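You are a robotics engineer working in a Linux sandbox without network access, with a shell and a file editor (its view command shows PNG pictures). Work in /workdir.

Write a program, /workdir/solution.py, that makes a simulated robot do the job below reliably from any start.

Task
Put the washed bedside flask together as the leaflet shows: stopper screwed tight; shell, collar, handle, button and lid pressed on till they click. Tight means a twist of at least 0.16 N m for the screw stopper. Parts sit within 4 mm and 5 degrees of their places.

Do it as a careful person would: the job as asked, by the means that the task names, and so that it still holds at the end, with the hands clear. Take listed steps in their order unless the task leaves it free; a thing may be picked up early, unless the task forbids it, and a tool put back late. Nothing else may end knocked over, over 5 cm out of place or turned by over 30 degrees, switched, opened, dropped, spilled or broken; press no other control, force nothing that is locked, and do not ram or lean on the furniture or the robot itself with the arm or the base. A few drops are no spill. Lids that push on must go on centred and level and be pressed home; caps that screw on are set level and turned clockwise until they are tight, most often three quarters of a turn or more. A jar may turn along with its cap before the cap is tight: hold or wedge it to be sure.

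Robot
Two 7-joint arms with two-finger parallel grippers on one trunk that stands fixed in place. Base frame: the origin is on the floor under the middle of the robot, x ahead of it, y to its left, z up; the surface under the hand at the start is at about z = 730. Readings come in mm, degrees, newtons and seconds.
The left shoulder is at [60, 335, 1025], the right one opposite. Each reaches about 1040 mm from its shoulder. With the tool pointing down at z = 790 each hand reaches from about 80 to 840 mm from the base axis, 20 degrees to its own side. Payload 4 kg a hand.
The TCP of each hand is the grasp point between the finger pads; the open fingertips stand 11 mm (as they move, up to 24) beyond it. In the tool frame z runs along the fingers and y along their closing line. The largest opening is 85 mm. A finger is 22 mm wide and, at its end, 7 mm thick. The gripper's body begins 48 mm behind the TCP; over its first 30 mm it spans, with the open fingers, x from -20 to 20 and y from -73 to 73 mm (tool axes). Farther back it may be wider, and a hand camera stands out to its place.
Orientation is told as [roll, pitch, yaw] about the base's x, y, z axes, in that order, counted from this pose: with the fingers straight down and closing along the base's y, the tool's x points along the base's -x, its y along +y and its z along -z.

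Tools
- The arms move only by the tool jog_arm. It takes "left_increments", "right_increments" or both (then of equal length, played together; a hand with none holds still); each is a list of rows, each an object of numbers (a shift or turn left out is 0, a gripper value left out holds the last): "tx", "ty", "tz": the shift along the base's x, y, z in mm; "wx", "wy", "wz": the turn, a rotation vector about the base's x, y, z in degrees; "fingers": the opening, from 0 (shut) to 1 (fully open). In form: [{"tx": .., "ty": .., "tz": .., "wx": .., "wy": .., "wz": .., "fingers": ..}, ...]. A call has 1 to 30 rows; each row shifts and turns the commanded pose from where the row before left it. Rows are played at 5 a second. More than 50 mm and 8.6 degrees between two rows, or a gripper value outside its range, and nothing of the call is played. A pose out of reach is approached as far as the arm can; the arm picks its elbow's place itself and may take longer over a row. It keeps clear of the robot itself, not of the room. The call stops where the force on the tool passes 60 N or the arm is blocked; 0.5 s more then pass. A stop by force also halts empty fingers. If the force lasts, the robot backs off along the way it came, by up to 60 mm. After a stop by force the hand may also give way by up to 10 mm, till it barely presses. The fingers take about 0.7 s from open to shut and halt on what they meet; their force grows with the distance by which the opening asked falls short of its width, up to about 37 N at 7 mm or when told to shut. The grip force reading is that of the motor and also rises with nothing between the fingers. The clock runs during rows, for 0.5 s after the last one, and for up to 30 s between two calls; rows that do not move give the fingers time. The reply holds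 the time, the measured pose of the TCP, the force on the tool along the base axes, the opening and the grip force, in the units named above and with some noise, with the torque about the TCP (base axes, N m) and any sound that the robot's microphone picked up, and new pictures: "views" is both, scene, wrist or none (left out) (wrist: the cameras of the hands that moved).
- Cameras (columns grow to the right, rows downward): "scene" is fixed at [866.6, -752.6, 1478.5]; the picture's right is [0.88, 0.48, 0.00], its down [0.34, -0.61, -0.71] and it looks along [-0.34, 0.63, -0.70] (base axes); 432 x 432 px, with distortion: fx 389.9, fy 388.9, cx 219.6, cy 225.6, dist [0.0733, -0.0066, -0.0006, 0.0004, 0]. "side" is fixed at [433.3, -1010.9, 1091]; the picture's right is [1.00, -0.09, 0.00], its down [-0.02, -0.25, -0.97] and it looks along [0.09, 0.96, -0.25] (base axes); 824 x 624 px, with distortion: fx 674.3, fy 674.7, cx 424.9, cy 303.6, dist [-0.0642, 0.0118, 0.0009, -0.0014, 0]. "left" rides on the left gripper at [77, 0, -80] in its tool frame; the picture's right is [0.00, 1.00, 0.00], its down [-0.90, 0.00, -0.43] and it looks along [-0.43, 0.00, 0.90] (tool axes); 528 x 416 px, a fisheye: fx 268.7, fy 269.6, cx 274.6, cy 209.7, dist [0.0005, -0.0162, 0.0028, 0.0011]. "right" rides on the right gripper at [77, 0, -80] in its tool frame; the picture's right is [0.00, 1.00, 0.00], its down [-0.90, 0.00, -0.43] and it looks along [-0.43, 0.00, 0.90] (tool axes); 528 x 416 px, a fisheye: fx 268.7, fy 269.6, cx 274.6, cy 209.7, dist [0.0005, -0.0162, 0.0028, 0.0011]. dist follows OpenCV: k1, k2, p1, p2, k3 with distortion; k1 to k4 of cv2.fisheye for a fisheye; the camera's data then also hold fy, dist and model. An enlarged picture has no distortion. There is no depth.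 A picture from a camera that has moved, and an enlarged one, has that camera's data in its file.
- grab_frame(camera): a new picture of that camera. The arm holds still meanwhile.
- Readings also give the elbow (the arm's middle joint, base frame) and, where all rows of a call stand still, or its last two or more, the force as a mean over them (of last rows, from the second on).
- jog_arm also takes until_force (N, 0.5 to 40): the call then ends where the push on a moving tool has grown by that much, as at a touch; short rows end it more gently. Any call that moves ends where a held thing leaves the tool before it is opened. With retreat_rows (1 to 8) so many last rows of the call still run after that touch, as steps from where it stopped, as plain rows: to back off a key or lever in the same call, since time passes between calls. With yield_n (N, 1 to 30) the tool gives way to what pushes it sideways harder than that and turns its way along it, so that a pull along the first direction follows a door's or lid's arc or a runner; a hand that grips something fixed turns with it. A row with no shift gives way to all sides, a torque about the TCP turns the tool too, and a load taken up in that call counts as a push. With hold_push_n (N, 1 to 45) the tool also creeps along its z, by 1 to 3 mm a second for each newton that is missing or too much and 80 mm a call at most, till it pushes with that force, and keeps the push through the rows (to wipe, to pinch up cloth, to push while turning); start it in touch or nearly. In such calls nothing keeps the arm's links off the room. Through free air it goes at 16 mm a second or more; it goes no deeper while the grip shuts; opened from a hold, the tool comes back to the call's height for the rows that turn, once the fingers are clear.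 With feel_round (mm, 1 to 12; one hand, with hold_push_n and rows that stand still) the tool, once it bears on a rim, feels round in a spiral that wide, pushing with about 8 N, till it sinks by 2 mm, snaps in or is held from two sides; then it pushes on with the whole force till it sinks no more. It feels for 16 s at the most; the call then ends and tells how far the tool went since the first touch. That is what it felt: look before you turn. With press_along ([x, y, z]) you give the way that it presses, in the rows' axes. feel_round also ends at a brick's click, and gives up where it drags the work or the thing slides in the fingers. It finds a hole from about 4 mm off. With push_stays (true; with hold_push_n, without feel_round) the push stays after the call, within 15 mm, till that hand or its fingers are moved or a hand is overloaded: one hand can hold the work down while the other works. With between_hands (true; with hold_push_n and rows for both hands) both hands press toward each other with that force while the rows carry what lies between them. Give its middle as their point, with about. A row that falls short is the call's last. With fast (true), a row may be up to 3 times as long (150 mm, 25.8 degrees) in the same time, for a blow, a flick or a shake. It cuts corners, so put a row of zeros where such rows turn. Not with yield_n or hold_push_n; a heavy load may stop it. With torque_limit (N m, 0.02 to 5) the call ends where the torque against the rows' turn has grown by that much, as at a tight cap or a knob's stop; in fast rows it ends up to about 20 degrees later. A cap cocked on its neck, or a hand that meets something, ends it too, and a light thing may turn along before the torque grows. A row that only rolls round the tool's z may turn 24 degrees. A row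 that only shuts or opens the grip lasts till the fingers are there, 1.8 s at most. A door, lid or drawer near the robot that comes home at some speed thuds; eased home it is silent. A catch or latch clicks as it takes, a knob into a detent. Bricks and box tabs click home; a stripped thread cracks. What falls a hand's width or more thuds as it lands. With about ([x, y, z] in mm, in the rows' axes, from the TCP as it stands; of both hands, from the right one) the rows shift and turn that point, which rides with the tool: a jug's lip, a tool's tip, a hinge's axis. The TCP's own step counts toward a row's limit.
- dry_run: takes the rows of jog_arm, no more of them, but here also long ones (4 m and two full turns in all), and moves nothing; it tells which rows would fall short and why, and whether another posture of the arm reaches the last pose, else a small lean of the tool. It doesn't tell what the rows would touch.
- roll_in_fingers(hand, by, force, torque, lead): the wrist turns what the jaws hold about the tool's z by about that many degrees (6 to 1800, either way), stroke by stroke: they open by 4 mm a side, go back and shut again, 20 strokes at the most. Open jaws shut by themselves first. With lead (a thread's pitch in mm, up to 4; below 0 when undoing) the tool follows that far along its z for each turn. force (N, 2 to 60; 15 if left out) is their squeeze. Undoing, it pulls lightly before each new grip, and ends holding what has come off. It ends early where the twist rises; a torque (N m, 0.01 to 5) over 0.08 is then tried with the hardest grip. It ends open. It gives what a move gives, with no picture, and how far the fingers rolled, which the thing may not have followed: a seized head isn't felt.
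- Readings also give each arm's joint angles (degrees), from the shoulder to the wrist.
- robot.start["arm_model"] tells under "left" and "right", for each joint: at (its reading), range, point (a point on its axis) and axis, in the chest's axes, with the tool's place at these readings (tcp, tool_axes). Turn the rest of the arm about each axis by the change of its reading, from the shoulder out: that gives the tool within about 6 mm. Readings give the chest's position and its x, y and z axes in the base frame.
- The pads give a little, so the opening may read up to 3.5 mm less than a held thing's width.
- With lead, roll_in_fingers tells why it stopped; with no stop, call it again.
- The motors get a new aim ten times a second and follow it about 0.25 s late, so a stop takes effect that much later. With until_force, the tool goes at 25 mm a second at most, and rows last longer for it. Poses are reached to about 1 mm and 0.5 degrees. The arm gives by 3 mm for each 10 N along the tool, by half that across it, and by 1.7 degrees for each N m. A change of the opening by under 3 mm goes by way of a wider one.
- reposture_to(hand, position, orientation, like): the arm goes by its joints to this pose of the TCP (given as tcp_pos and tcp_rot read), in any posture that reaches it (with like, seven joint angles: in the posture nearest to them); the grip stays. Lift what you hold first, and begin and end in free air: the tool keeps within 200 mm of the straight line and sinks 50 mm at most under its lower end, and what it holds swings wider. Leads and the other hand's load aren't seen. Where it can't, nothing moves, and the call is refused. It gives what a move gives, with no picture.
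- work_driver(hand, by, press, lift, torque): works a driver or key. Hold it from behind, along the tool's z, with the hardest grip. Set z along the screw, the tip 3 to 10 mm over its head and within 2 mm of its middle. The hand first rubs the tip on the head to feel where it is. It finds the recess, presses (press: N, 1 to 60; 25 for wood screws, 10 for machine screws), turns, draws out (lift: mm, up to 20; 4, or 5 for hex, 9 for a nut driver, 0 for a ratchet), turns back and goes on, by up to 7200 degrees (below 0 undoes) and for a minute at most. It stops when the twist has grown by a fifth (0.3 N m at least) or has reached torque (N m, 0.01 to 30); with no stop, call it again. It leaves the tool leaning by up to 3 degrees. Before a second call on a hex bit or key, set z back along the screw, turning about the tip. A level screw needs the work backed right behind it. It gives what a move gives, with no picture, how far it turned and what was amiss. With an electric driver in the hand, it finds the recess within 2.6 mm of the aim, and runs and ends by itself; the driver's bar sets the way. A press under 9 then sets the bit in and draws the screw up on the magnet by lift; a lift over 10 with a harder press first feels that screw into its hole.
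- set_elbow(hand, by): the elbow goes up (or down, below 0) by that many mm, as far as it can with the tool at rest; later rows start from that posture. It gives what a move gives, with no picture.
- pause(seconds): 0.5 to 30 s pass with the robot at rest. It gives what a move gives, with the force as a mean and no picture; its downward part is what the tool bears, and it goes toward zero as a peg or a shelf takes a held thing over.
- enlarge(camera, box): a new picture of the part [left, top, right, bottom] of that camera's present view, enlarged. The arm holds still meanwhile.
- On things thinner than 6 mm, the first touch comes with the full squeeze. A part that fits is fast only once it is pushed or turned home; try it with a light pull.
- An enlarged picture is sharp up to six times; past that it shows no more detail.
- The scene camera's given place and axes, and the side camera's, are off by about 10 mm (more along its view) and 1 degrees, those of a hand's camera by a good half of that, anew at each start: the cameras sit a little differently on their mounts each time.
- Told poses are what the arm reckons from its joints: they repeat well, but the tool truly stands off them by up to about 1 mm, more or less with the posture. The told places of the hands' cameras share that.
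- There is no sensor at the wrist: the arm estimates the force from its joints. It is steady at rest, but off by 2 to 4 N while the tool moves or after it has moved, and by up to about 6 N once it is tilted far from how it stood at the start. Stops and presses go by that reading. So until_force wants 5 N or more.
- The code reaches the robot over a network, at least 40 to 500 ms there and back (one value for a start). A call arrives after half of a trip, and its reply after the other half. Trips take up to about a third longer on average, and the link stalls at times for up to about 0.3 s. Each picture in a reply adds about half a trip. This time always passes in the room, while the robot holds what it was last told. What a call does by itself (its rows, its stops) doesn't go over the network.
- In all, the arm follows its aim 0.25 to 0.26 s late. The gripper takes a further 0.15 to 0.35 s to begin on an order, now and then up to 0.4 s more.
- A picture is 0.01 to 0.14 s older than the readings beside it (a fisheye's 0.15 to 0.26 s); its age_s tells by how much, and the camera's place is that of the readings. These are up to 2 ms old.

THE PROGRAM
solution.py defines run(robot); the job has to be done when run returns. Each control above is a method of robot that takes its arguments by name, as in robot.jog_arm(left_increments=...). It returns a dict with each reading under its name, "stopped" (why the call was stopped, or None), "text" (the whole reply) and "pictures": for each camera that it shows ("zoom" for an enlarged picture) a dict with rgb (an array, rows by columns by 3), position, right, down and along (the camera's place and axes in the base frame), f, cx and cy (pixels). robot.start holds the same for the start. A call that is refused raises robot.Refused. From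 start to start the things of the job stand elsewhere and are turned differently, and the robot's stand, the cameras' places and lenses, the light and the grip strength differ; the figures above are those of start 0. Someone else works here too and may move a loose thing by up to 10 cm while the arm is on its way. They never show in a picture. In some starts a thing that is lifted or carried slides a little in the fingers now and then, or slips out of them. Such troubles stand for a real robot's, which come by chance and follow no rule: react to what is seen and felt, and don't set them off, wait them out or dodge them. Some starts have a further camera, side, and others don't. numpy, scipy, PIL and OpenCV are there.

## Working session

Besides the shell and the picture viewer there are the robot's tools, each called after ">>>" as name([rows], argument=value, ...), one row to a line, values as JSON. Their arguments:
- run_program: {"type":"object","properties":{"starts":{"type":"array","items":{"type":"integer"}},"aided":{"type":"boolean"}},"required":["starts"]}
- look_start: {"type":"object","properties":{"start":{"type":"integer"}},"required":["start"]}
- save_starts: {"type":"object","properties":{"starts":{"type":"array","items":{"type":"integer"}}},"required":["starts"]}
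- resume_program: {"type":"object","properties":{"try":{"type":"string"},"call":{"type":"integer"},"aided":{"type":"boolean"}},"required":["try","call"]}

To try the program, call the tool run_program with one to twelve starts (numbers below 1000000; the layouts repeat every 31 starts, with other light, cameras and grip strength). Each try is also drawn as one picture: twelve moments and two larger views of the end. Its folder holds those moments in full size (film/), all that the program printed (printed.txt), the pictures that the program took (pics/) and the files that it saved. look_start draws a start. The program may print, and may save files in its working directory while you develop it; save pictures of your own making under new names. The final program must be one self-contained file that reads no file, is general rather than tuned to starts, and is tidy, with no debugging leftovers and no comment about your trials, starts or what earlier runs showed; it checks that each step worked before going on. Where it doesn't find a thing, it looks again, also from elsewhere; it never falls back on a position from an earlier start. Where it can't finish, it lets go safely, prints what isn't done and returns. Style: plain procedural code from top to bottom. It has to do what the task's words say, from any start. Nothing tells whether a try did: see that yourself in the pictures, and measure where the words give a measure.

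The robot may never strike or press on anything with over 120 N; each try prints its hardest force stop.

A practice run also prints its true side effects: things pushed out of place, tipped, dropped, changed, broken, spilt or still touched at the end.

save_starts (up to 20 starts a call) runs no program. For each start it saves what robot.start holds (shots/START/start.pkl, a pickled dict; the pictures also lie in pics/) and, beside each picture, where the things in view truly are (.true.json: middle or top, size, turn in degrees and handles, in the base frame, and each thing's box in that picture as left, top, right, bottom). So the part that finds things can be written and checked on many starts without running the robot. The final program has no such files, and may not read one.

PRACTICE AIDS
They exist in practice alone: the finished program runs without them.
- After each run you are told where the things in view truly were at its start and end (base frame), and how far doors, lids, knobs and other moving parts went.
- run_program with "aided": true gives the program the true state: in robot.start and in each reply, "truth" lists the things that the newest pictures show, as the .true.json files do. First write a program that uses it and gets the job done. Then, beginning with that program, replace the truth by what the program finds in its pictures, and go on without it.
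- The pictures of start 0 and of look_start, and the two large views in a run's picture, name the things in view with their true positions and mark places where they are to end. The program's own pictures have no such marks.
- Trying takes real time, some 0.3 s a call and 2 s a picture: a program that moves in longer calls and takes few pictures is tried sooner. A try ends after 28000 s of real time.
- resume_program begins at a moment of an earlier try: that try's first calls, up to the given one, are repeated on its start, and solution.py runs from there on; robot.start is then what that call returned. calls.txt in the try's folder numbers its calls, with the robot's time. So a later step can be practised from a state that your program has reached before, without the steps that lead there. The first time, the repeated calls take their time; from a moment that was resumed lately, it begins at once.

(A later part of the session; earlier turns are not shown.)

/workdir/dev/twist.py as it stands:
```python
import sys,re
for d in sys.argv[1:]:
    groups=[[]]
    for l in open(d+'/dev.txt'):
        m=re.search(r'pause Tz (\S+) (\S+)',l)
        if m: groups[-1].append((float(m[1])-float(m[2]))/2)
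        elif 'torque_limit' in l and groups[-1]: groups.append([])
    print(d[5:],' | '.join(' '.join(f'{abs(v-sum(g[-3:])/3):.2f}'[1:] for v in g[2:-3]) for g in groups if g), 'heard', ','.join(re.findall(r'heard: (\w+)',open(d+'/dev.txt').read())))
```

>>> run_program(starts=[108,119,120,121,122,123,125,126,127,128])

```text
start 108: the program ran to its end; ended at 708 s after 309 calls; force stops 0; side effects: none; picture: runs/040_start108/film.png
truly, at the start (base frame, mm): flask foot middle [601.0, -170.0, 741.0], turned -147.0 degrees; rubber cushion middle [424.0, 174.0, 742.0], turned -118.0 degrees; glass liner middle [490.0, -100.0, 811.0], turned -14.0 degrees; cork spacer middle [374.0, 32.0, 740.0], turned 31.0 degrees; neck seal middle [537.0, 132.0, 737.0], turned 32.0 degrees; tea strainer middle [565.0, 53.0, 764.0], turned 147.0 degrees; steel shell middle [501.0, 234.0, 805.0], turned 142.0 degrees; spout collar middle [676.0, -13.0, 762.0], turned 132.0 degrees; flask handle middle [755.0, 46.0, 788.0], turned -89.0 degrees; screw stopper middle [478.0, 78.0, 747.0], turned -137.0 degrees; pour button middle [774.0, -166.0, 741.0], turned -107.0 degrees; steel lid middle [782.0, -348.0, 753.0], turned -56.0 degrees; leaflet middle [801.0, 236.0, 863.0], turned -37.0 degrees
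truly, at the end (base frame, mm): flask foot middle [600.0, -168.0, 741.0], turned -149.0 degrees; rubber cushion middle [600.0, -168.0, 754.0], turned -75.0 degrees; glass liner middle [600.0, -168.0, 847.0], turned -31.0 degrees; cork spacer middle [600.0, -168.0, 897.0], turned -5.0 degrees; neck seal middle [600.0, -168.0, 925.0], turned 0.0 degrees; tea strainer middle [600.0, -168.0, 922.0], turned 130.0 degrees; steel shell middle [600.0, -168.0, 817.0], turned 65.0 degrees; spout collar middle [598.0, -171.0, 914.0], turned -122.0 degrees; flask handle middle [567.0, -222.0, 865.0], turned -122.0 degrees; screw stopper middle [600.0, -168.0, 955.0], turned 11.0 degrees; pour button middle [600.0, -168.0, 973.0], turned -107.0 degrees; steel lid middle [600.0, -168.0, 970.0], turned -41.0 degrees; door lever middle [609.0, 695.0, 1021.0], turned to -0.0 degrees (shut 0.0, open 40.0); room light switch rocker middle [838.0, 414.0, 1243.0], turned to 7.0 degrees (shut -7.0, open 7.0)
truly, parts that move: room light switch rocker turns from -7 (shut) to 7 (open) degrees: 7 at the start, 7 to 7 on the way, 7 at the end; door lever turns from 0 (shut) to 40 (open) degrees: -0 at the start, -0 to -0 on the way, -0 at the end
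The flask is put together.

start 119: the program ran to its end; ended at 652 s after 339 calls; force stops 0; side effects: none; picture: runs/040_start119/film.png
truly, at the start (base frame, mm): flask foot middle [615.0, -62.0, 741.0], turned -53.0 degrees; rubber cushion middle [647.0, -227.0, 742.0], turned 112.0 degrees; glass liner middle [451.0, 48.0, 811.0], turned -170.0 degrees; cork spacer middle [589.0, 82.0, 740.0], turned 147.0 degrees; neck seal middle [512.0, -36.0, 737.0], turned -14.0 degrees; tea strainer middle [710.0, -343.0, 764.0], turned 72.0 degrees; steel shell middle [388.0, -44.0, 805.0], turned 152.0 degrees; spout collar middle [851.0, -140.0, 762.0], turned -108.0 degrees; flask handle middle [737.0, -61.0, 788.0], turned -24.0 degrees; screw stopper middle [715.0, -121.0, 747.0], turned 45.0 degrees; pour button middle [758.0, -264.0, 741.0], turned 113.0 degrees; steel lid middle [776.0, -413.0, 753.0], turned 176.0 degrees
truly, at the end (base frame, mm): flask foot middle [510.0, -140.0, 741.0], turned -53.0 degrees; rubber cushion middle [510.0, -141.0, 754.0], turned 128.0 degrees; glass liner middle [509.0, -141.0, 847.0], turned 175.0 degrees; cork spacer middle [510.0, -140.0, 897.0], turned 132.0 degrees; neck seal middle [510.0, -140.0, 925.0], turned -29.0 degrees; tea strainer middle [510.0, -140.0, 922.0], turned 102.0 degrees; steel shell middle [510.0, -140.0, 817.0], turned 138.0 degrees; spout collar middle [510.0, -144.0, 914.0], turned -89.0 degrees; flask handle middle [510.0, -203.0, 865.0], turned -89.0 degrees; screw stopper middle [510.0, -140.0, 955.0], turned -135.0 degrees; pour button middle [510.0, -140.0, 973.0], turned 128.0 degrees; steel lid middle [510.0, -140.0, 970.0], turned -154.0 degrees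; door lever middle [644.0, 660.0, 1021.0], turned to -0.0 degrees (shut 0.0, open 40.0); door middle [440.0, 864.0, 999.0], turned to 0.0 degrees (shut 0.0, open 100.0)
truly, parts that move: room light switch rocker turns from -7 (shut) to 7 (open) degrees: 7 at the start, 7 to 7 on the way, 7 at the end; door lever turns from 0 (shut) to 40 (open) degrees: -0 at the start, -0 to -0 on the way, -0 at the end; door turns from 0 (shut) to 100 (open) degrees: 0 at the start, 0 to 0 on the way, 0 at the end
The flask is put together.

start 120: the program ran to its end; ended at 1438 s after 662 calls; force stops 0; side effects: none; picture: runs/040_start120/film.png
truly, at the start (base frame, mm): flask foot middle [380.0, 50.0, 741.0], turned -136.0 degrees; rubber cushion middle [448.0, 165.0, 742.0], turned 84.0 degrees; glass liner middle [597.0, 31.0, 811.0], turned -125.0 degrees; cork spacer middle [690.0, 78.0, 740.0], turned 134.0 degrees; neck seal middle [312.0, 134.0, 737.0], turned 70.0 degrees; tea strainer middle [508.0, -3.0, 764.0], turned 103.0 degrees; steel shell middle [589.0, 207.0, 805.0], turned 44.0 degrees; spout collar middle [919.0, -55.0, 762.0], turned 129.0 degrees; flask handle middle [738.0, -10.0, 788.0], turned -114.0 degrees; screw stopper middle [696.0, -71.0, 747.0], turned -16.0 degrees; pour button middle [742.0, -181.0, 741.0], turned 140.0 degrees; steel lid middle [804.0, -212.0, 753.0], turned 47.0 degrees; leaflet middle [810.0, 285.0, 863.0], turned -48.0 degrees; shower gel bottle middle [856.0, -346.0, 794.0], turned -42.0 degrees
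truly, at the end (base frame, mm): flask foot middle [379.0, 51.0, 741.0], turned -136.0 degrees; rubber cushion middle [379.0, 50.0, 754.0], turned 84.0 degrees; glass liner middle [379.0, 50.0, 847.0], turned -140.0 degrees; cork spacer middle [379.0, 50.0, 897.0], turned 118.0 degrees; neck seal middle [379.0, 50.0, 925.0], turned 55.0 degrees; tea strainer middle [379.0, 50.0, 922.0], turned 104.0 degrees; steel shell middle [379.0, 51.0, 817.0], turned 14.0 degrees; spout collar middle [379.0, 47.0, 914.0], turned -90.0 degrees; flask handle middle [379.0, -13.0, 865.0], turned -89.0 degrees; screw stopper middle [379.0, 51.0, 955.0], turned -166.0 degrees; pour button middle [379.0, 51.0, 973.0], turned -155.0 degrees; steel lid middle [379.0, 51.0, 970.0], turned -94.0 degrees; door lever middle [609.0, 766.0, 1021.0], turned to -0.0 degrees (shut 0.0, open 40.0); room light switch rocker middle [838.0, 485.0, 1243.0], turned to 7.0 degrees (shut -7.0, open 7.0)
truly, parts that move: room light switch rocker turns from -7 (shut) to 7 (open) degrees: 7 at the start, 7 to 7 on the way, 7 at the end; door lever turns from 0 (shut) to 40 (open) degrees: -0 at the start, -0 to -0 on the way, -0 at the end
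collar: it is turned differently
handle: it has slid in the fingers
handle: it has slid in the fingers
handle: it has slid in the fingers
handle: it has slid in the fingers
handle: stopped in row 16 (right hand): the held thing left the tool; the commanded pose i
button: stopped in row 15 (right hand): the held thing left the tool; the commanded pose i
lid: stopped in row 10 (right hand): the held thing left the tool; the commanded pose is n
The flask is put together.

start 121: the program ran to its end; ended at 707 s after 321 calls; force stops 0; side effects: none; picture: runs/040_start121/film.png
truly, at the start (base frame, mm): flask foot middle [528.0, -158.0, 741.0], turned 128.0 degrees; rubber cushion middle [416.0, 55.0, 742.0], turned 138.0 degrees; glass liner middle [545.0, 21.0, 811.0], turned -169.0 degrees; cork spacer middle [654.0, -77.0, 740.0], turned -48.0 degrees; neck seal middle [380.0, -7.0, 737.0], turned -111.0 degrees; tea strainer middle [727.0, -427.0, 764.0], turned -104.0 degrees; steel shell middle [579.0, 204.0, 805.0], turned 173.0 degrees; spout collar middle [790.0, -171.0, 762.0], turned 127.0 degrees; flask handle middle [884.0, -369.0, 788.0], turned -10.0 degrees; screw stopper middle [614.0, -221.0, 747.0], turned -127.0 degrees; pour button middle [420.0, -73.0, 741.0], turned 72.0 degrees; steel lid middle [668.0, -288.0, 753.0], turned 123.0 degrees; leaflet middle [894.0, 48.0, 863.0], turned -53.0 degrees
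truly, at the end (base frame, mm): flask foot middle [528.0, -159.0, 741.0], turned 127.0 degrees; rubber cushion middle [528.0, -158.0, 754.0], turned 106.0 degrees; glass liner middle [527.0, -158.0, 847.0], turned 174.0 degrees; cork spacer middle [527.0, -158.0, 897.0], turned -50.0 degrees; neck seal middle [527.0, -158.0, 925.0], turned -144.0 degrees; tea strainer middle [527.0, -158.0, 922.0], turned -75.0 degrees; steel shell middle [528.0, -159.0, 817.0], turned 126.0 degrees; spout collar middle [526.0, -162.0, 914.0], turned -122.0 degrees; flask handle middle [494.0, -212.0, 865.0], turned -123.0 degrees; screw stopper middle [528.0, -159.0, 955.0], turned 68.0 degrees; pour button middle [528.0, -159.0, 973.0], turned 57.0 degrees; steel lid middle [528.0, -159.0, 970.0], turned 138.0 degrees; door lever middle [609.0, 625.0, 1021.0], turned to -0.0 degrees (shut 0.0, open 40.0); door middle [404.0, 829.0, 999.0], turned to 0.0 degrees (shut 0.0, open 100.0)
truly, parts that move: room light switch rocker turns from -7 (shut) to 7 (open) degrees: 7 at the start, 7 to 7 on the way, 7 at the end; door lever turns from 0 (shut) to 40 (open) degrees: -0 at the start, -0 to -0 on the way, -0 at the end; door turns from 0 (shut) to 100 (open) degrees: 0 at the start, 0 to 0 on the way, 0 at the end
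The flask is put together.

start 122: the program ran to its end; ended at 629 s after 323 calls; force stops 0; side effects: none; picture: runs/040_start122/film.png
truly, at the start (base frame, mm): flask foot middle [384.0, 3.0, 741.0], turned -153.0 degrees; rubber cushion middle [427.0, 254.0, 742.0], turned 176.0 degrees; glass liner middle [387.0, -184.0, 811.0], turned -94.0 degrees; cork spacer middle [457.0, 170.0, 740.0], turned 158.0 degrees; neck seal middle [547.0, 198.0, 737.0], turned 103.0 degrees; tea strainer middle [352.0, -90.0, 764.0], turned 87.0 degrees; steel shell middle [557.0, 107.0, 805.0], turned -81.0 degrees; spout collar middle [571.0, -254.0, 762.0], turned 96.0 degrees; flask handle middle [503.0, -68.0, 788.0], turned -90.0 degrees; screw stopper middle [626.0, -153.0, 747.0], turned -100.0 degrees; pour button middle [376.0, 196.0, 741.0], turned 91.0 degrees; steel lid middle [327.0, -335.0, 753.0], turned 50.0 degrees; leaflet middle [786.0, -46.0, 863.0], turned -92.0 degrees; shampoo bottle middle [490.0, -455.0, 794.0], turned -85.0 degrees; shower gel bottle middle [360.0, -450.0, 794.0], turned -87.0 degrees
truly, at the end (base frame, mm): flask foot middle [386.0, 2.0, 741.0], turned -154.0 degrees; rubber cushion middle [387.0, 2.0, 754.0], turned 130.0 degrees; glass liner middle [386.0, 2.0, 847.0], turned -80.0 degrees; cork spacer middle [386.0, 2.0, 897.0], turned 158.0 degrees; neck seal middle [386.0, 2.0, 925.0], turned 73.0 degrees; tea strainer middle [386.0, 1.0, 922.0], turned 103.0 degrees; steel shell middle [386.0, 2.0, 817.0], turned -97.0 degrees; spout collar middle [383.0, 4.0, 914.0], turned 134.0 degrees; flask handle middle [341.0, 46.0, 865.0], turned 136.0 degrees; screw stopper middle [386.0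, 2.0, 955.0], turned 110.0 degrees; pour button middle [386.0, 2.0, 973.0], turned 76.0 degrees; steel lid middle [386.0, 2.0, 971.0], turned 95.0 degrees; shampoo bottle middle [490.0, -455.0, 794.0], turned -85.0 degrees; shower gel bottle middle [360.0, -450.0, 794.0], turned -87.0 degrees; conditioner bottle middle [365.0, -540.0, 794.0], turned -96.0 degrees; drip dish middle [585.0, -515.0, 739.0], turned -88.0 degrees
The flask is put together.

start 123: the program ran to its end; ended at 955 s after 378 calls; force stops 0; side effects: none; picture: runs/040_start123/film.png
truly, at the start (base frame, mm): flask foot middle [615.0, -27.0, 741.0], turned 65.0 degrees; rubber cushion middle [492.0, 57.0, 742.0], turned 177.0 degrees; glass liner middle [639.0, 141.0, 811.0], turned 175.0 degrees; cork spacer middle [507.0, 170.0, 740.0], turned 72.0 degrees; neck seal middle [554.0, 267.0, 737.0], turned -85.0 degrees; tea strainer middle [728.0, 75.0, 764.0], turned 111.0 degrees; steel shell middle [528.0, 415.0, 805.0], turned 145.0 degrees; spout collar middle [858.0, -30.0, 762.0], turned -53.0 degrees; flask handle middle [426.0, 80.0, 788.0], turned 30.0 degrees; screw stopper middle [693.0, -266.0, 747.0], turned 136.0 degrees; pour button middle [580.0, -162.0, 741.0], turned 134.0 degrees; steel lid middle [695.0, -122.0, 753.0], turned 144.0 degrees; leaflet middle [828.0, 289.0, 863.0], turned -38.0 degrees; room light switch rocker middle [803.0, 520.0, 1243.0], turned to 7.0 degrees (shut -7.0, open 7.0); door lever middle [573.0, 801.0, 1021.0], turned to -0.0 degrees (shut 0.0, open 40.0)
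truly, at the end (base frame, mm): flask foot middle [514.0, -44.0, 741.0], turned 62.0 degrees; rubber cushion middle [514.0, -44.0, 754.0], turned 159.0 degrees; glass liner middle [514.0, -44.0, 847.0], turned 157.0 degrees; cork spacer middle [514.0, -44.0, 897.0], turned 55.0 degrees; neck seal middle [514.0, -44.0, 925.0], turned -117.0 degrees; tea strainer middle [514.0, -44.0, 922.0], turned 95.0 degrees; steel shell middle [514.0, -44.0, 817.0], turned 99.0 degrees; spout collar middle [517.0, -41.0, 914.0], turned 43.0 degrees; flask handle middle [560.0, -1.0, 865.0], turned 43.0 degrees; screw stopper middle [514.0, -44.0, 955.0], turned -16.0 degrees; pour button middle [514.0, -44.0, 973.0], turned 149.0 degrees; steel lid middle [514.0, -44.0, 970.0], turned 159.0 degrees; door lever middle [573.0, 801.0, 1021.0], turned to -0.0 degrees (shut 0.0, open 40.0); room light switch rocker middle [803.0, 520.0, 1243.0], turned to 7.0 degrees (shut -7.0, open 7.0)
truly, parts that move: room light switch rocker turns from -7 (shut) to 7 (open) degrees: 7 at the start, 7 to 7 on the way, 7 at the end; door lever turns from 0 (shut) to 40 (open) degrees: -0 at the start, -0 to -0 on the way, -0 at the end
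collar: the fingers did not get it
The flask is put together.

start 125: the program ran to its end; ended at 818 s after 394 calls; force stops 0; side effects: none; picture: runs/040_start125/film.png
truly, at the start (base frame, mm): flask foot middle [565.0, 37.0, 741.0], turned -175.0 degrees; rubber cushion middle [601.0, 151.0, 742.0], turned 59.0 degrees; glass liner middle [480.0, -188.0, 811.0], turned 25.0 degrees; cork spacer middle [605.0, -177.0, 740.0], turned 55.0 degrees; neck seal middle [271.0, -4.0, 737.0], turned 100.0 degrees; tea strainer middle [840.0, -101.0, 764.0], turned 37.0 degrees; steel shell middle [376.0, -38.0, 805.0], turned 36.0 degrees; spout collar middle [694.0, -325.0, 762.0], turned 109.0 degrees; flask handle middle [549.0, -107.0, 788.0], turned 46.0 degrees; screw stopper middle [731.0, -192.0, 747.0], turned -24.0 degrees; pour button middle [444.0, 33.0, 741.0], turned -69.0 degrees; steel lid middle [814.0, -390.0, 753.0], turned 68.0 degrees
truly, at the end (base frame, mm): flask foot middle [563.0, 37.0, 741.0], turned -175.0 degrees; rubber cushion middle [563.0, 38.0, 754.0], turned 47.0 degrees; glass liner middle [563.0, 37.0, 847.0], turned 71.0 degrees; cork spacer middle [563.0, 37.0, 897.0], turned 70.0 degrees; neck seal middle [563.0, 38.0, 925.0], turned 84.0 degrees; tea strainer middle [564.0, 37.0, 922.0], turned 53.0 degrees; steel shell middle [563.0, 37.0, 817.0], turned 49.0 degrees; spout collar middle [562.0, 41.0, 914.0], turned 104.0 degrees; flask handle middle [548.0, 99.0, 865.0], turned 104.0 degrees; screw stopper middle [563.0, 37.0, 955.0], turned -175.0 degrees; pour button middle [563.0, 37.0, 973.0], turned -56.0 degrees; steel lid middle [563.0, 37.0, 970.0], turned 117.0 degrees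; door lever middle [609.0, 625.0, 1021.0], turned to -0.0 degrees (shut 0.0, open 40.0); door middle [404.0, 829.0, 999.0], turned to 0.0 degrees (shut 0.0, open 100.0); room light switch rocker middle [838.0, 343.0, 1243.0], turned to 7.0 degrees (shut -7.0, open 7.0)
truly, parts that move: room light switch rocker turns from -7 (shut) to 7 (open) degrees: 7 at the start, 7 to 7 on the way, 7 at the end; door lever turns from 0 (shut) to 40 (open) degrees: -0 at the start, -0 to -0 on the way, -0 at the end; door turns from 0 (shut) to 100 (open) degrees: 0 at the start, 0 to 0 on the way, 0 at the end
shell: stopped in row 8 (left hand): the held thing left the tool; the commanded pose is n
collar: it is turned differently
The flask is put together.

start 126: the program ran to its end; ended at 889 s after 448 calls; force stops 0; side effects: none; picture: runs/040_start126/film.png
truly, at the start (base frame, mm): flask foot middle [672.0, 104.0, 741.0], turned -106.0 degrees; rubber cushion middle [519.0, 279.0, 742.0], turned -172.0 degrees; glass liner middle [629.0, -80.0, 811.0], turned 25.0 degrees; cork spacer middle [518.0, -23.0, 740.0], turned 6.0 degrees; neck seal middle [371.0, 124.0, 737.0], turned 63.0 degrees; tea strainer middle [910.0, 0.0, 764.0], turned -152.0 degrees; steel shell middle [441.0, 186.0, 805.0], turned -126.0 degrees; spout collar middle [773.0, -36.0, 762.0], turned 36.0 degrees; flask handle middle [864.0, -158.0, 788.0], turned -18.0 degrees; screw stopper middle [609.0, -253.0, 747.0], turned 8.0 degrees; pour button middle [596.0, 14.0, 741.0], turned -85.0 degrees; steel lid middle [676.0, -184.0, 753.0], turned 26.0 degrees; leaflet middle [807.0, 282.0, 863.0], turned -41.0 degrees; shower gel bottle middle [856.0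, -346.0, 794.0], turned -42.0 degrees
truly, at the end (base frame, mm): flask foot middle [434.0, 42.0, 741.0], turned -126.0 degrees; rubber cushion middle [434.0, 42.0, 754.0], turned 156.0 degrees; glass liner middle [434.0, 42.0, 847.0], turned 39.0 degrees; cork spacer middle [433.0, 42.0, 897.0], turned 19.0 degrees; neck seal middle [433.0, 42.0, 925.0], turned 40.0 degrees; tea strainer middle [433.0, 42.0, 922.0], turned 67.0 degrees; steel shell middle [434.0, 42.0, 817.0], turned -143.0 degrees; spout collar middle [434.0, 46.0, 914.0], turned 85.0 degrees; flask handle middle [440.0, 105.0, 865.0], turned 85.0 degrees; screw stopper middle [434.0, 42.0, 955.0], turned -144.0 degrees; pour button middle [434.0, 42.0, 973.0], turned -85.0 degrees; steel lid middle [434.0, 42.0, 970.0], turned 57.0 degrees; door lever middle [609.0, 766.0, 1021.0], turned to -0.0 degrees (shut 0.0, open 40.0); room light switch rocker middle [838.0, 485.0, 1243.0], turned to 7.0 degrees (shut -7.0, open 7.0)
truly, parts that move: room light switch rocker turns from -7 (shut) to 7 (open) degrees: 7 at the start, 7 to 7 on the way, 7 at the end; door lever turns from 0 (shut) to 40 (open) degrees: -0 at the start, -0 to -0 on the way, -0 at the end
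POP
strainer: the fingers did not get it
strainer: stopped in row 15 (right hand): the held thing left the tool; the commanded pose
The flask is put together.

start 127: the program ran to its end; ended at 786 s after 372 calls; force stops 0; side effects: none; picture: runs/040_start127/film.png
truly, at the start (base frame, mm): flask foot middle [387.0, 52.0, 741.0], turned -85.0 degrees; rubber cushion middle [288.0, 59.0, 742.0], turned 80.0 degrees; glass liner middle [515.0, 297.0, 811.0], turned 74.0 degrees; cork spacer middle [306.0, 170.0, 740.0], turned -133.0 degrees; neck seal middle [294.0, 287.0, 737.0], turned -132.0 degrees; tea strainer middle [285.0, -31.0, 764.0], turned 175.0 degrees; steel shell middle [524.0, 101.0, 805.0], turned -26.0 degrees; spout collar middle [464.0, -85.0, 762.0], turned 70.0 degrees; flask handle middle [396.0, -240.0, 788.0], turned -105.0 degrees; screw stopper middle [337.0, -149.0, 747.0], turned 84.0 degrees; pour button middle [486.0, 198.0, 741.0], turned 156.0 degrees; steel lid middle [257.0, -124.0, 753.0], turned 21.0 degrees; shampoo bottle middle [440.0, -405.0, 794.0], turned -85.0 degrees; leaflet middle [717.0, 81.0, 863.0], turned -88.0 degrees; shower gel bottle middle [310.0, -400.0, 794.0], turned -87.0 degrees; drip dish middle [535.0, -465.0, 739.0], turned -88.0 degrees
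truly, at the end (base frame, mm): flask foot middle [388.0, 52.0, 741.0], turned -86.0 degrees; rubber cushion middle [388.0, 52.0, 754.0], turned 63.0 degrees; glass liner middle [387.0, 52.0, 847.0], turned 42.0 degrees; cork spacer middle [388.0, 53.0, 897.0], turned -149.0 degrees; neck seal middle [387.0, 52.0, 925.0], turned -149.0 degrees; tea strainer middle [388.0, 52.0, 922.0], turned 170.0 degrees; steel shell middle [388.0, 52.0, 817.0], turned -42.0 degrees; spout collar middle [389.0, 48.0, 914.0], turned -77.0 degrees; flask handle middle [402.0, -9.0, 865.0], turned -77.0 degrees; screw stopper middle [388.0, 52.0, 955.0], turned -82.0 degrees; pour button middle [388.0, 52.0, 973.0], turned 156.0 degrees; steel lid middle [387.0, 52.0, 971.0], turned 51.0 degrees; shampoo bottle middle [440.0, -405.0, 794.0], turned -85.0 degrees; conditioner bottle middle [315.0, -490.0, 794.0], turned -96.0 degrees; shower gel bottle middle [310.0, -400.0, 794.0], turned -87.0 degrees; drip dish middle [535.0, -465.0, 739.0], turned -88.0 degrees
The flask is put together.

start 128: the program ran to its end; ended at 661 s after 341 calls; force stops 0; side effects: none; picture: runs/040_start128/film.png
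truly, at the start (base frame, mm): flask foot middle [598.0, -235.0, 741.0], turned -169.0 degrees; rubber cushion middle [710.0, -48.0, 742.0], turned -168.0 degrees; glass liner middle [467.0, 138.0, 811.0], turned -76.0 degrees; cork spacer middle [588.0, 81.0, 740.0], turned -74.0 degrees; neck seal middle [335.0, 69.0, 737.0], turned 18.0 degrees; tea strainer middle [725.0, -243.0, 764.0], turned 114.0 degrees; steel shell middle [524.0, 233.0, 805.0], turned 69.0 degrees; spout collar middle [870.0, -124.0, 762.0], turned 133.0 degrees; flask handle middle [669.0, 10.0, 788.0], turned -4.0 degrees; screw stopper middle [389.0, 23.0, 747.0], turned -45.0 degrees; pour button middle [620.0, -44.0, 741.0], turned -83.0 degrees; steel lid middle [547.0, -114.0, 753.0], turned 144.0 degrees; leaflet middle [797.0, 199.0, 863.0], turned -48.0 degrees
truly, at the end (base frame, mm): flask foot middle [494.0, -1.0, 741.0], turned -140.0 degrees; rubber cushion middle [494.0, -1.0, 754.0], turned -154.0 degrees; glass liner middle [493.0, -1.0, 847.0], turned -92.0 degrees; cork spacer middle [494.0, -1.0, 897.0], turned -89.0 degrees; neck seal middle [494.0, -1.0, 925.0], turned 2.0 degrees; tea strainer middle [494.0, -1.0, 922.0], turned 143.0 degrees; steel shell middle [494.0, -1.0, 817.0], turned 38.0 degrees; spout collar middle [494.0, 2.0, 914.0], turned 89.0 degrees; flask handle middle [495.0, 62.0, 865.0], turned 88.0 degrees; screw stopper middle [494.0, -1.0, 955.0], turned 119.0 degrees; pour button middle [494.0, -1.0, 973.0], turned -83.0 degrees; steel lid middle [494.0, -1.0, 970.0], turned 144.0 degrees; door lever middle [609.0, 695.0, 1021.0], turned to -0.0 degrees (shut 0.0, open 40.0); room light switch rocker middle [838.0, 414.0, 1243.0],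 turned to 7.0 degrees (shut -7.0, open 7.0)
truly, parts that move: room light switch rocker turns from -7 (shut) to 7 (open) degrees: 7 at the start, 7 to 7 on the way, 7 at the end; door lever turns from 0 (shut) to 40 (open) degrees: -0 at the start, -0 to -0 on the way, -0 at the end
collar: it is turned differently
The flask is put together.
```

```bash
cd /workdir; ls; cat mk.sh; ls runs | tail -30
```

```text
__pycache__
dev
mk.sh
pics
runs
shots
solution.py
solution_037.py
src
src_023
src_027
src_029
src_030
src_031
src_033
src_034
src_035
src_036
src_037
start0
v
#!/bin/sh
# sh mk.sh            -> dev build;  sh mk.sh final -> final build;  sh mk.sh runs/NNN_startS CALL -> resume build
cd /workdir
cat src/*.py > solution.py
[ "$1" = final ] && exit 0
cat dev/tail.py >> solution.py
[ -n "$2" ] && python - "$1" "$2" >> solution.py <<'P'
import sys,pickle,zlib,base64
s=pickle.load(open(f'{sys.argv[1]}/state{sys.argv[2]}.pkl','rb')); s.update(pickle.load(open(f'{sys.argv[1]}/room.pkl','rb')))
print('import zlib,base64\nRESUME_N=',sys.argv[2],'\nRESUME=',base64.b64encode(zlib.compress(pickle.dumps(s),9)))
P
[ -n "$3" ] && cat "$3" >> solution.py
python -m py_compile solution.py
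036_start104
036_start105
036_start106
036_start124
036_start144
036_start95
036_start97
036_start99
037_start107
037_start108
037_start110
037_start111
037_start112
037_start114
037_start115
037_start116
037_start117
037_start118
038_start108
039_start108
040_start108
040_start119
040_start120
040_start121
040_start122
040_start123
040_start125
040_start126
040_start127
040_start128
```

```bash
cd /workdir; export OPENBLAS_NUM_THREADS=1; python dev/twist.py runs/040_start* 2>&1 | cut -c1-260; for s in 120 123 126; do echo == $s; cat runs/040_start$s/printed.txt | cut -c1-200 | head -40; done
```

```text
040_start108 .06 .14 .60 .41 .28 .20 .38 .23 .23 heard snap,snap,snap,snap,snap
040_start119 .18 .34 .27 .21 .51 .65 .53 .45 .52 .43 .53 heard snap,snap,snap,snap,snap
040_start120 .23 .14 .12 .13 .20 .14 .14 .11 .14 .21 .17 .11 .07 .09 .09 .03 | .14 .13 .13 .06 .15 .14 .15 .10 .03 .10 .07 .01 .06 .06 .07 .07 | .14 .18 .60 .63 .54 .52 .43 .45 .57 heard snap,snap,snap,snap,snap
040_start121 .01 .06 .04 .49 .63 .56 .42 .50 .18 .19 heard snap,snap,snap,snap,snap
040_start122 .05 .00 .02 .09 .17 .12 .14 .10 .06 .07 .11 .05 .13 .17 .24 .15 | .03 .22 .76 .72 .79 .75 .73 .66 .66 heard snap,snap,snap,snap,snap
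040_start123 .03 .10 .33 .29 .37 .16 .48 .38 .35 .22 .05 .10 .35 .33 .24 .29 .12 .55 .36 .40 .26 .45 .44 .39 .43 .41 .45 .27 heard snap,snap,snap,snap,snap
040_start125 .05 .18 .16 .16 .19 .13 .05 .02 .05 .01 .02 .03 .08 .06 .06 .07 | .14 .01 .02 .12 .11 .55 .48 .49 .63 .57 .58 .52 heard snap,snap,snap,snap,snap
040_start126 .04 .37 .48 .48 .30 .22 .20 .19 | .21 .13 .11 .19 .21 .12 .16 .17 .18 .10 | .03 .31 .25 .18 .23 .26 .27 .22 .25 .60 .68 .63 .52 .61 .53 .51 heard snap,snap,snap,snap,snap,snap
040_start127 .07 .01 .03 .02 .03 .03 .01 .06 .05 .01 .04 .05 .13 .13 .13 .12 | .02 .10 .03 .07 .10 .06 .05 .01 .00 .04 .05 .01 .01 .02 .01 .00 | .07 .22 .48 .20 .33 .34 .35 .39 .36 heard snap,snap,snap,snap,snap
040_start128 .05 .29 .27 .28 .28 .22 .37 .26 .28 .23 .29 .38 .33 .31 .31 .29 .23 heard snap,snap,snap,snap,snap
== 120
collar: it is turned differently
handle: it has slid in the fingers
handle: it has slid in the fingers
handle: it has slid in the fingers
handle: it has slid in the fingers
handle: stopped in row 16 (right hand): the held thing left the tool; the commanded pose i
button: stopped in row 15 (right hand): the held thing left the tool; the commanded pose i
lid: stopped in row 10 (right hand): the held thing left the tool; the commanded pose is n
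The flask is put together.
== 123
collar: the fingers did not get it
The flask is put together.
== 126
POP
strainer: the fingers did not get it
strainer: stopped in row 15 (right hand): the held thing left the tool; the commanded pose
The flask is put together.
```

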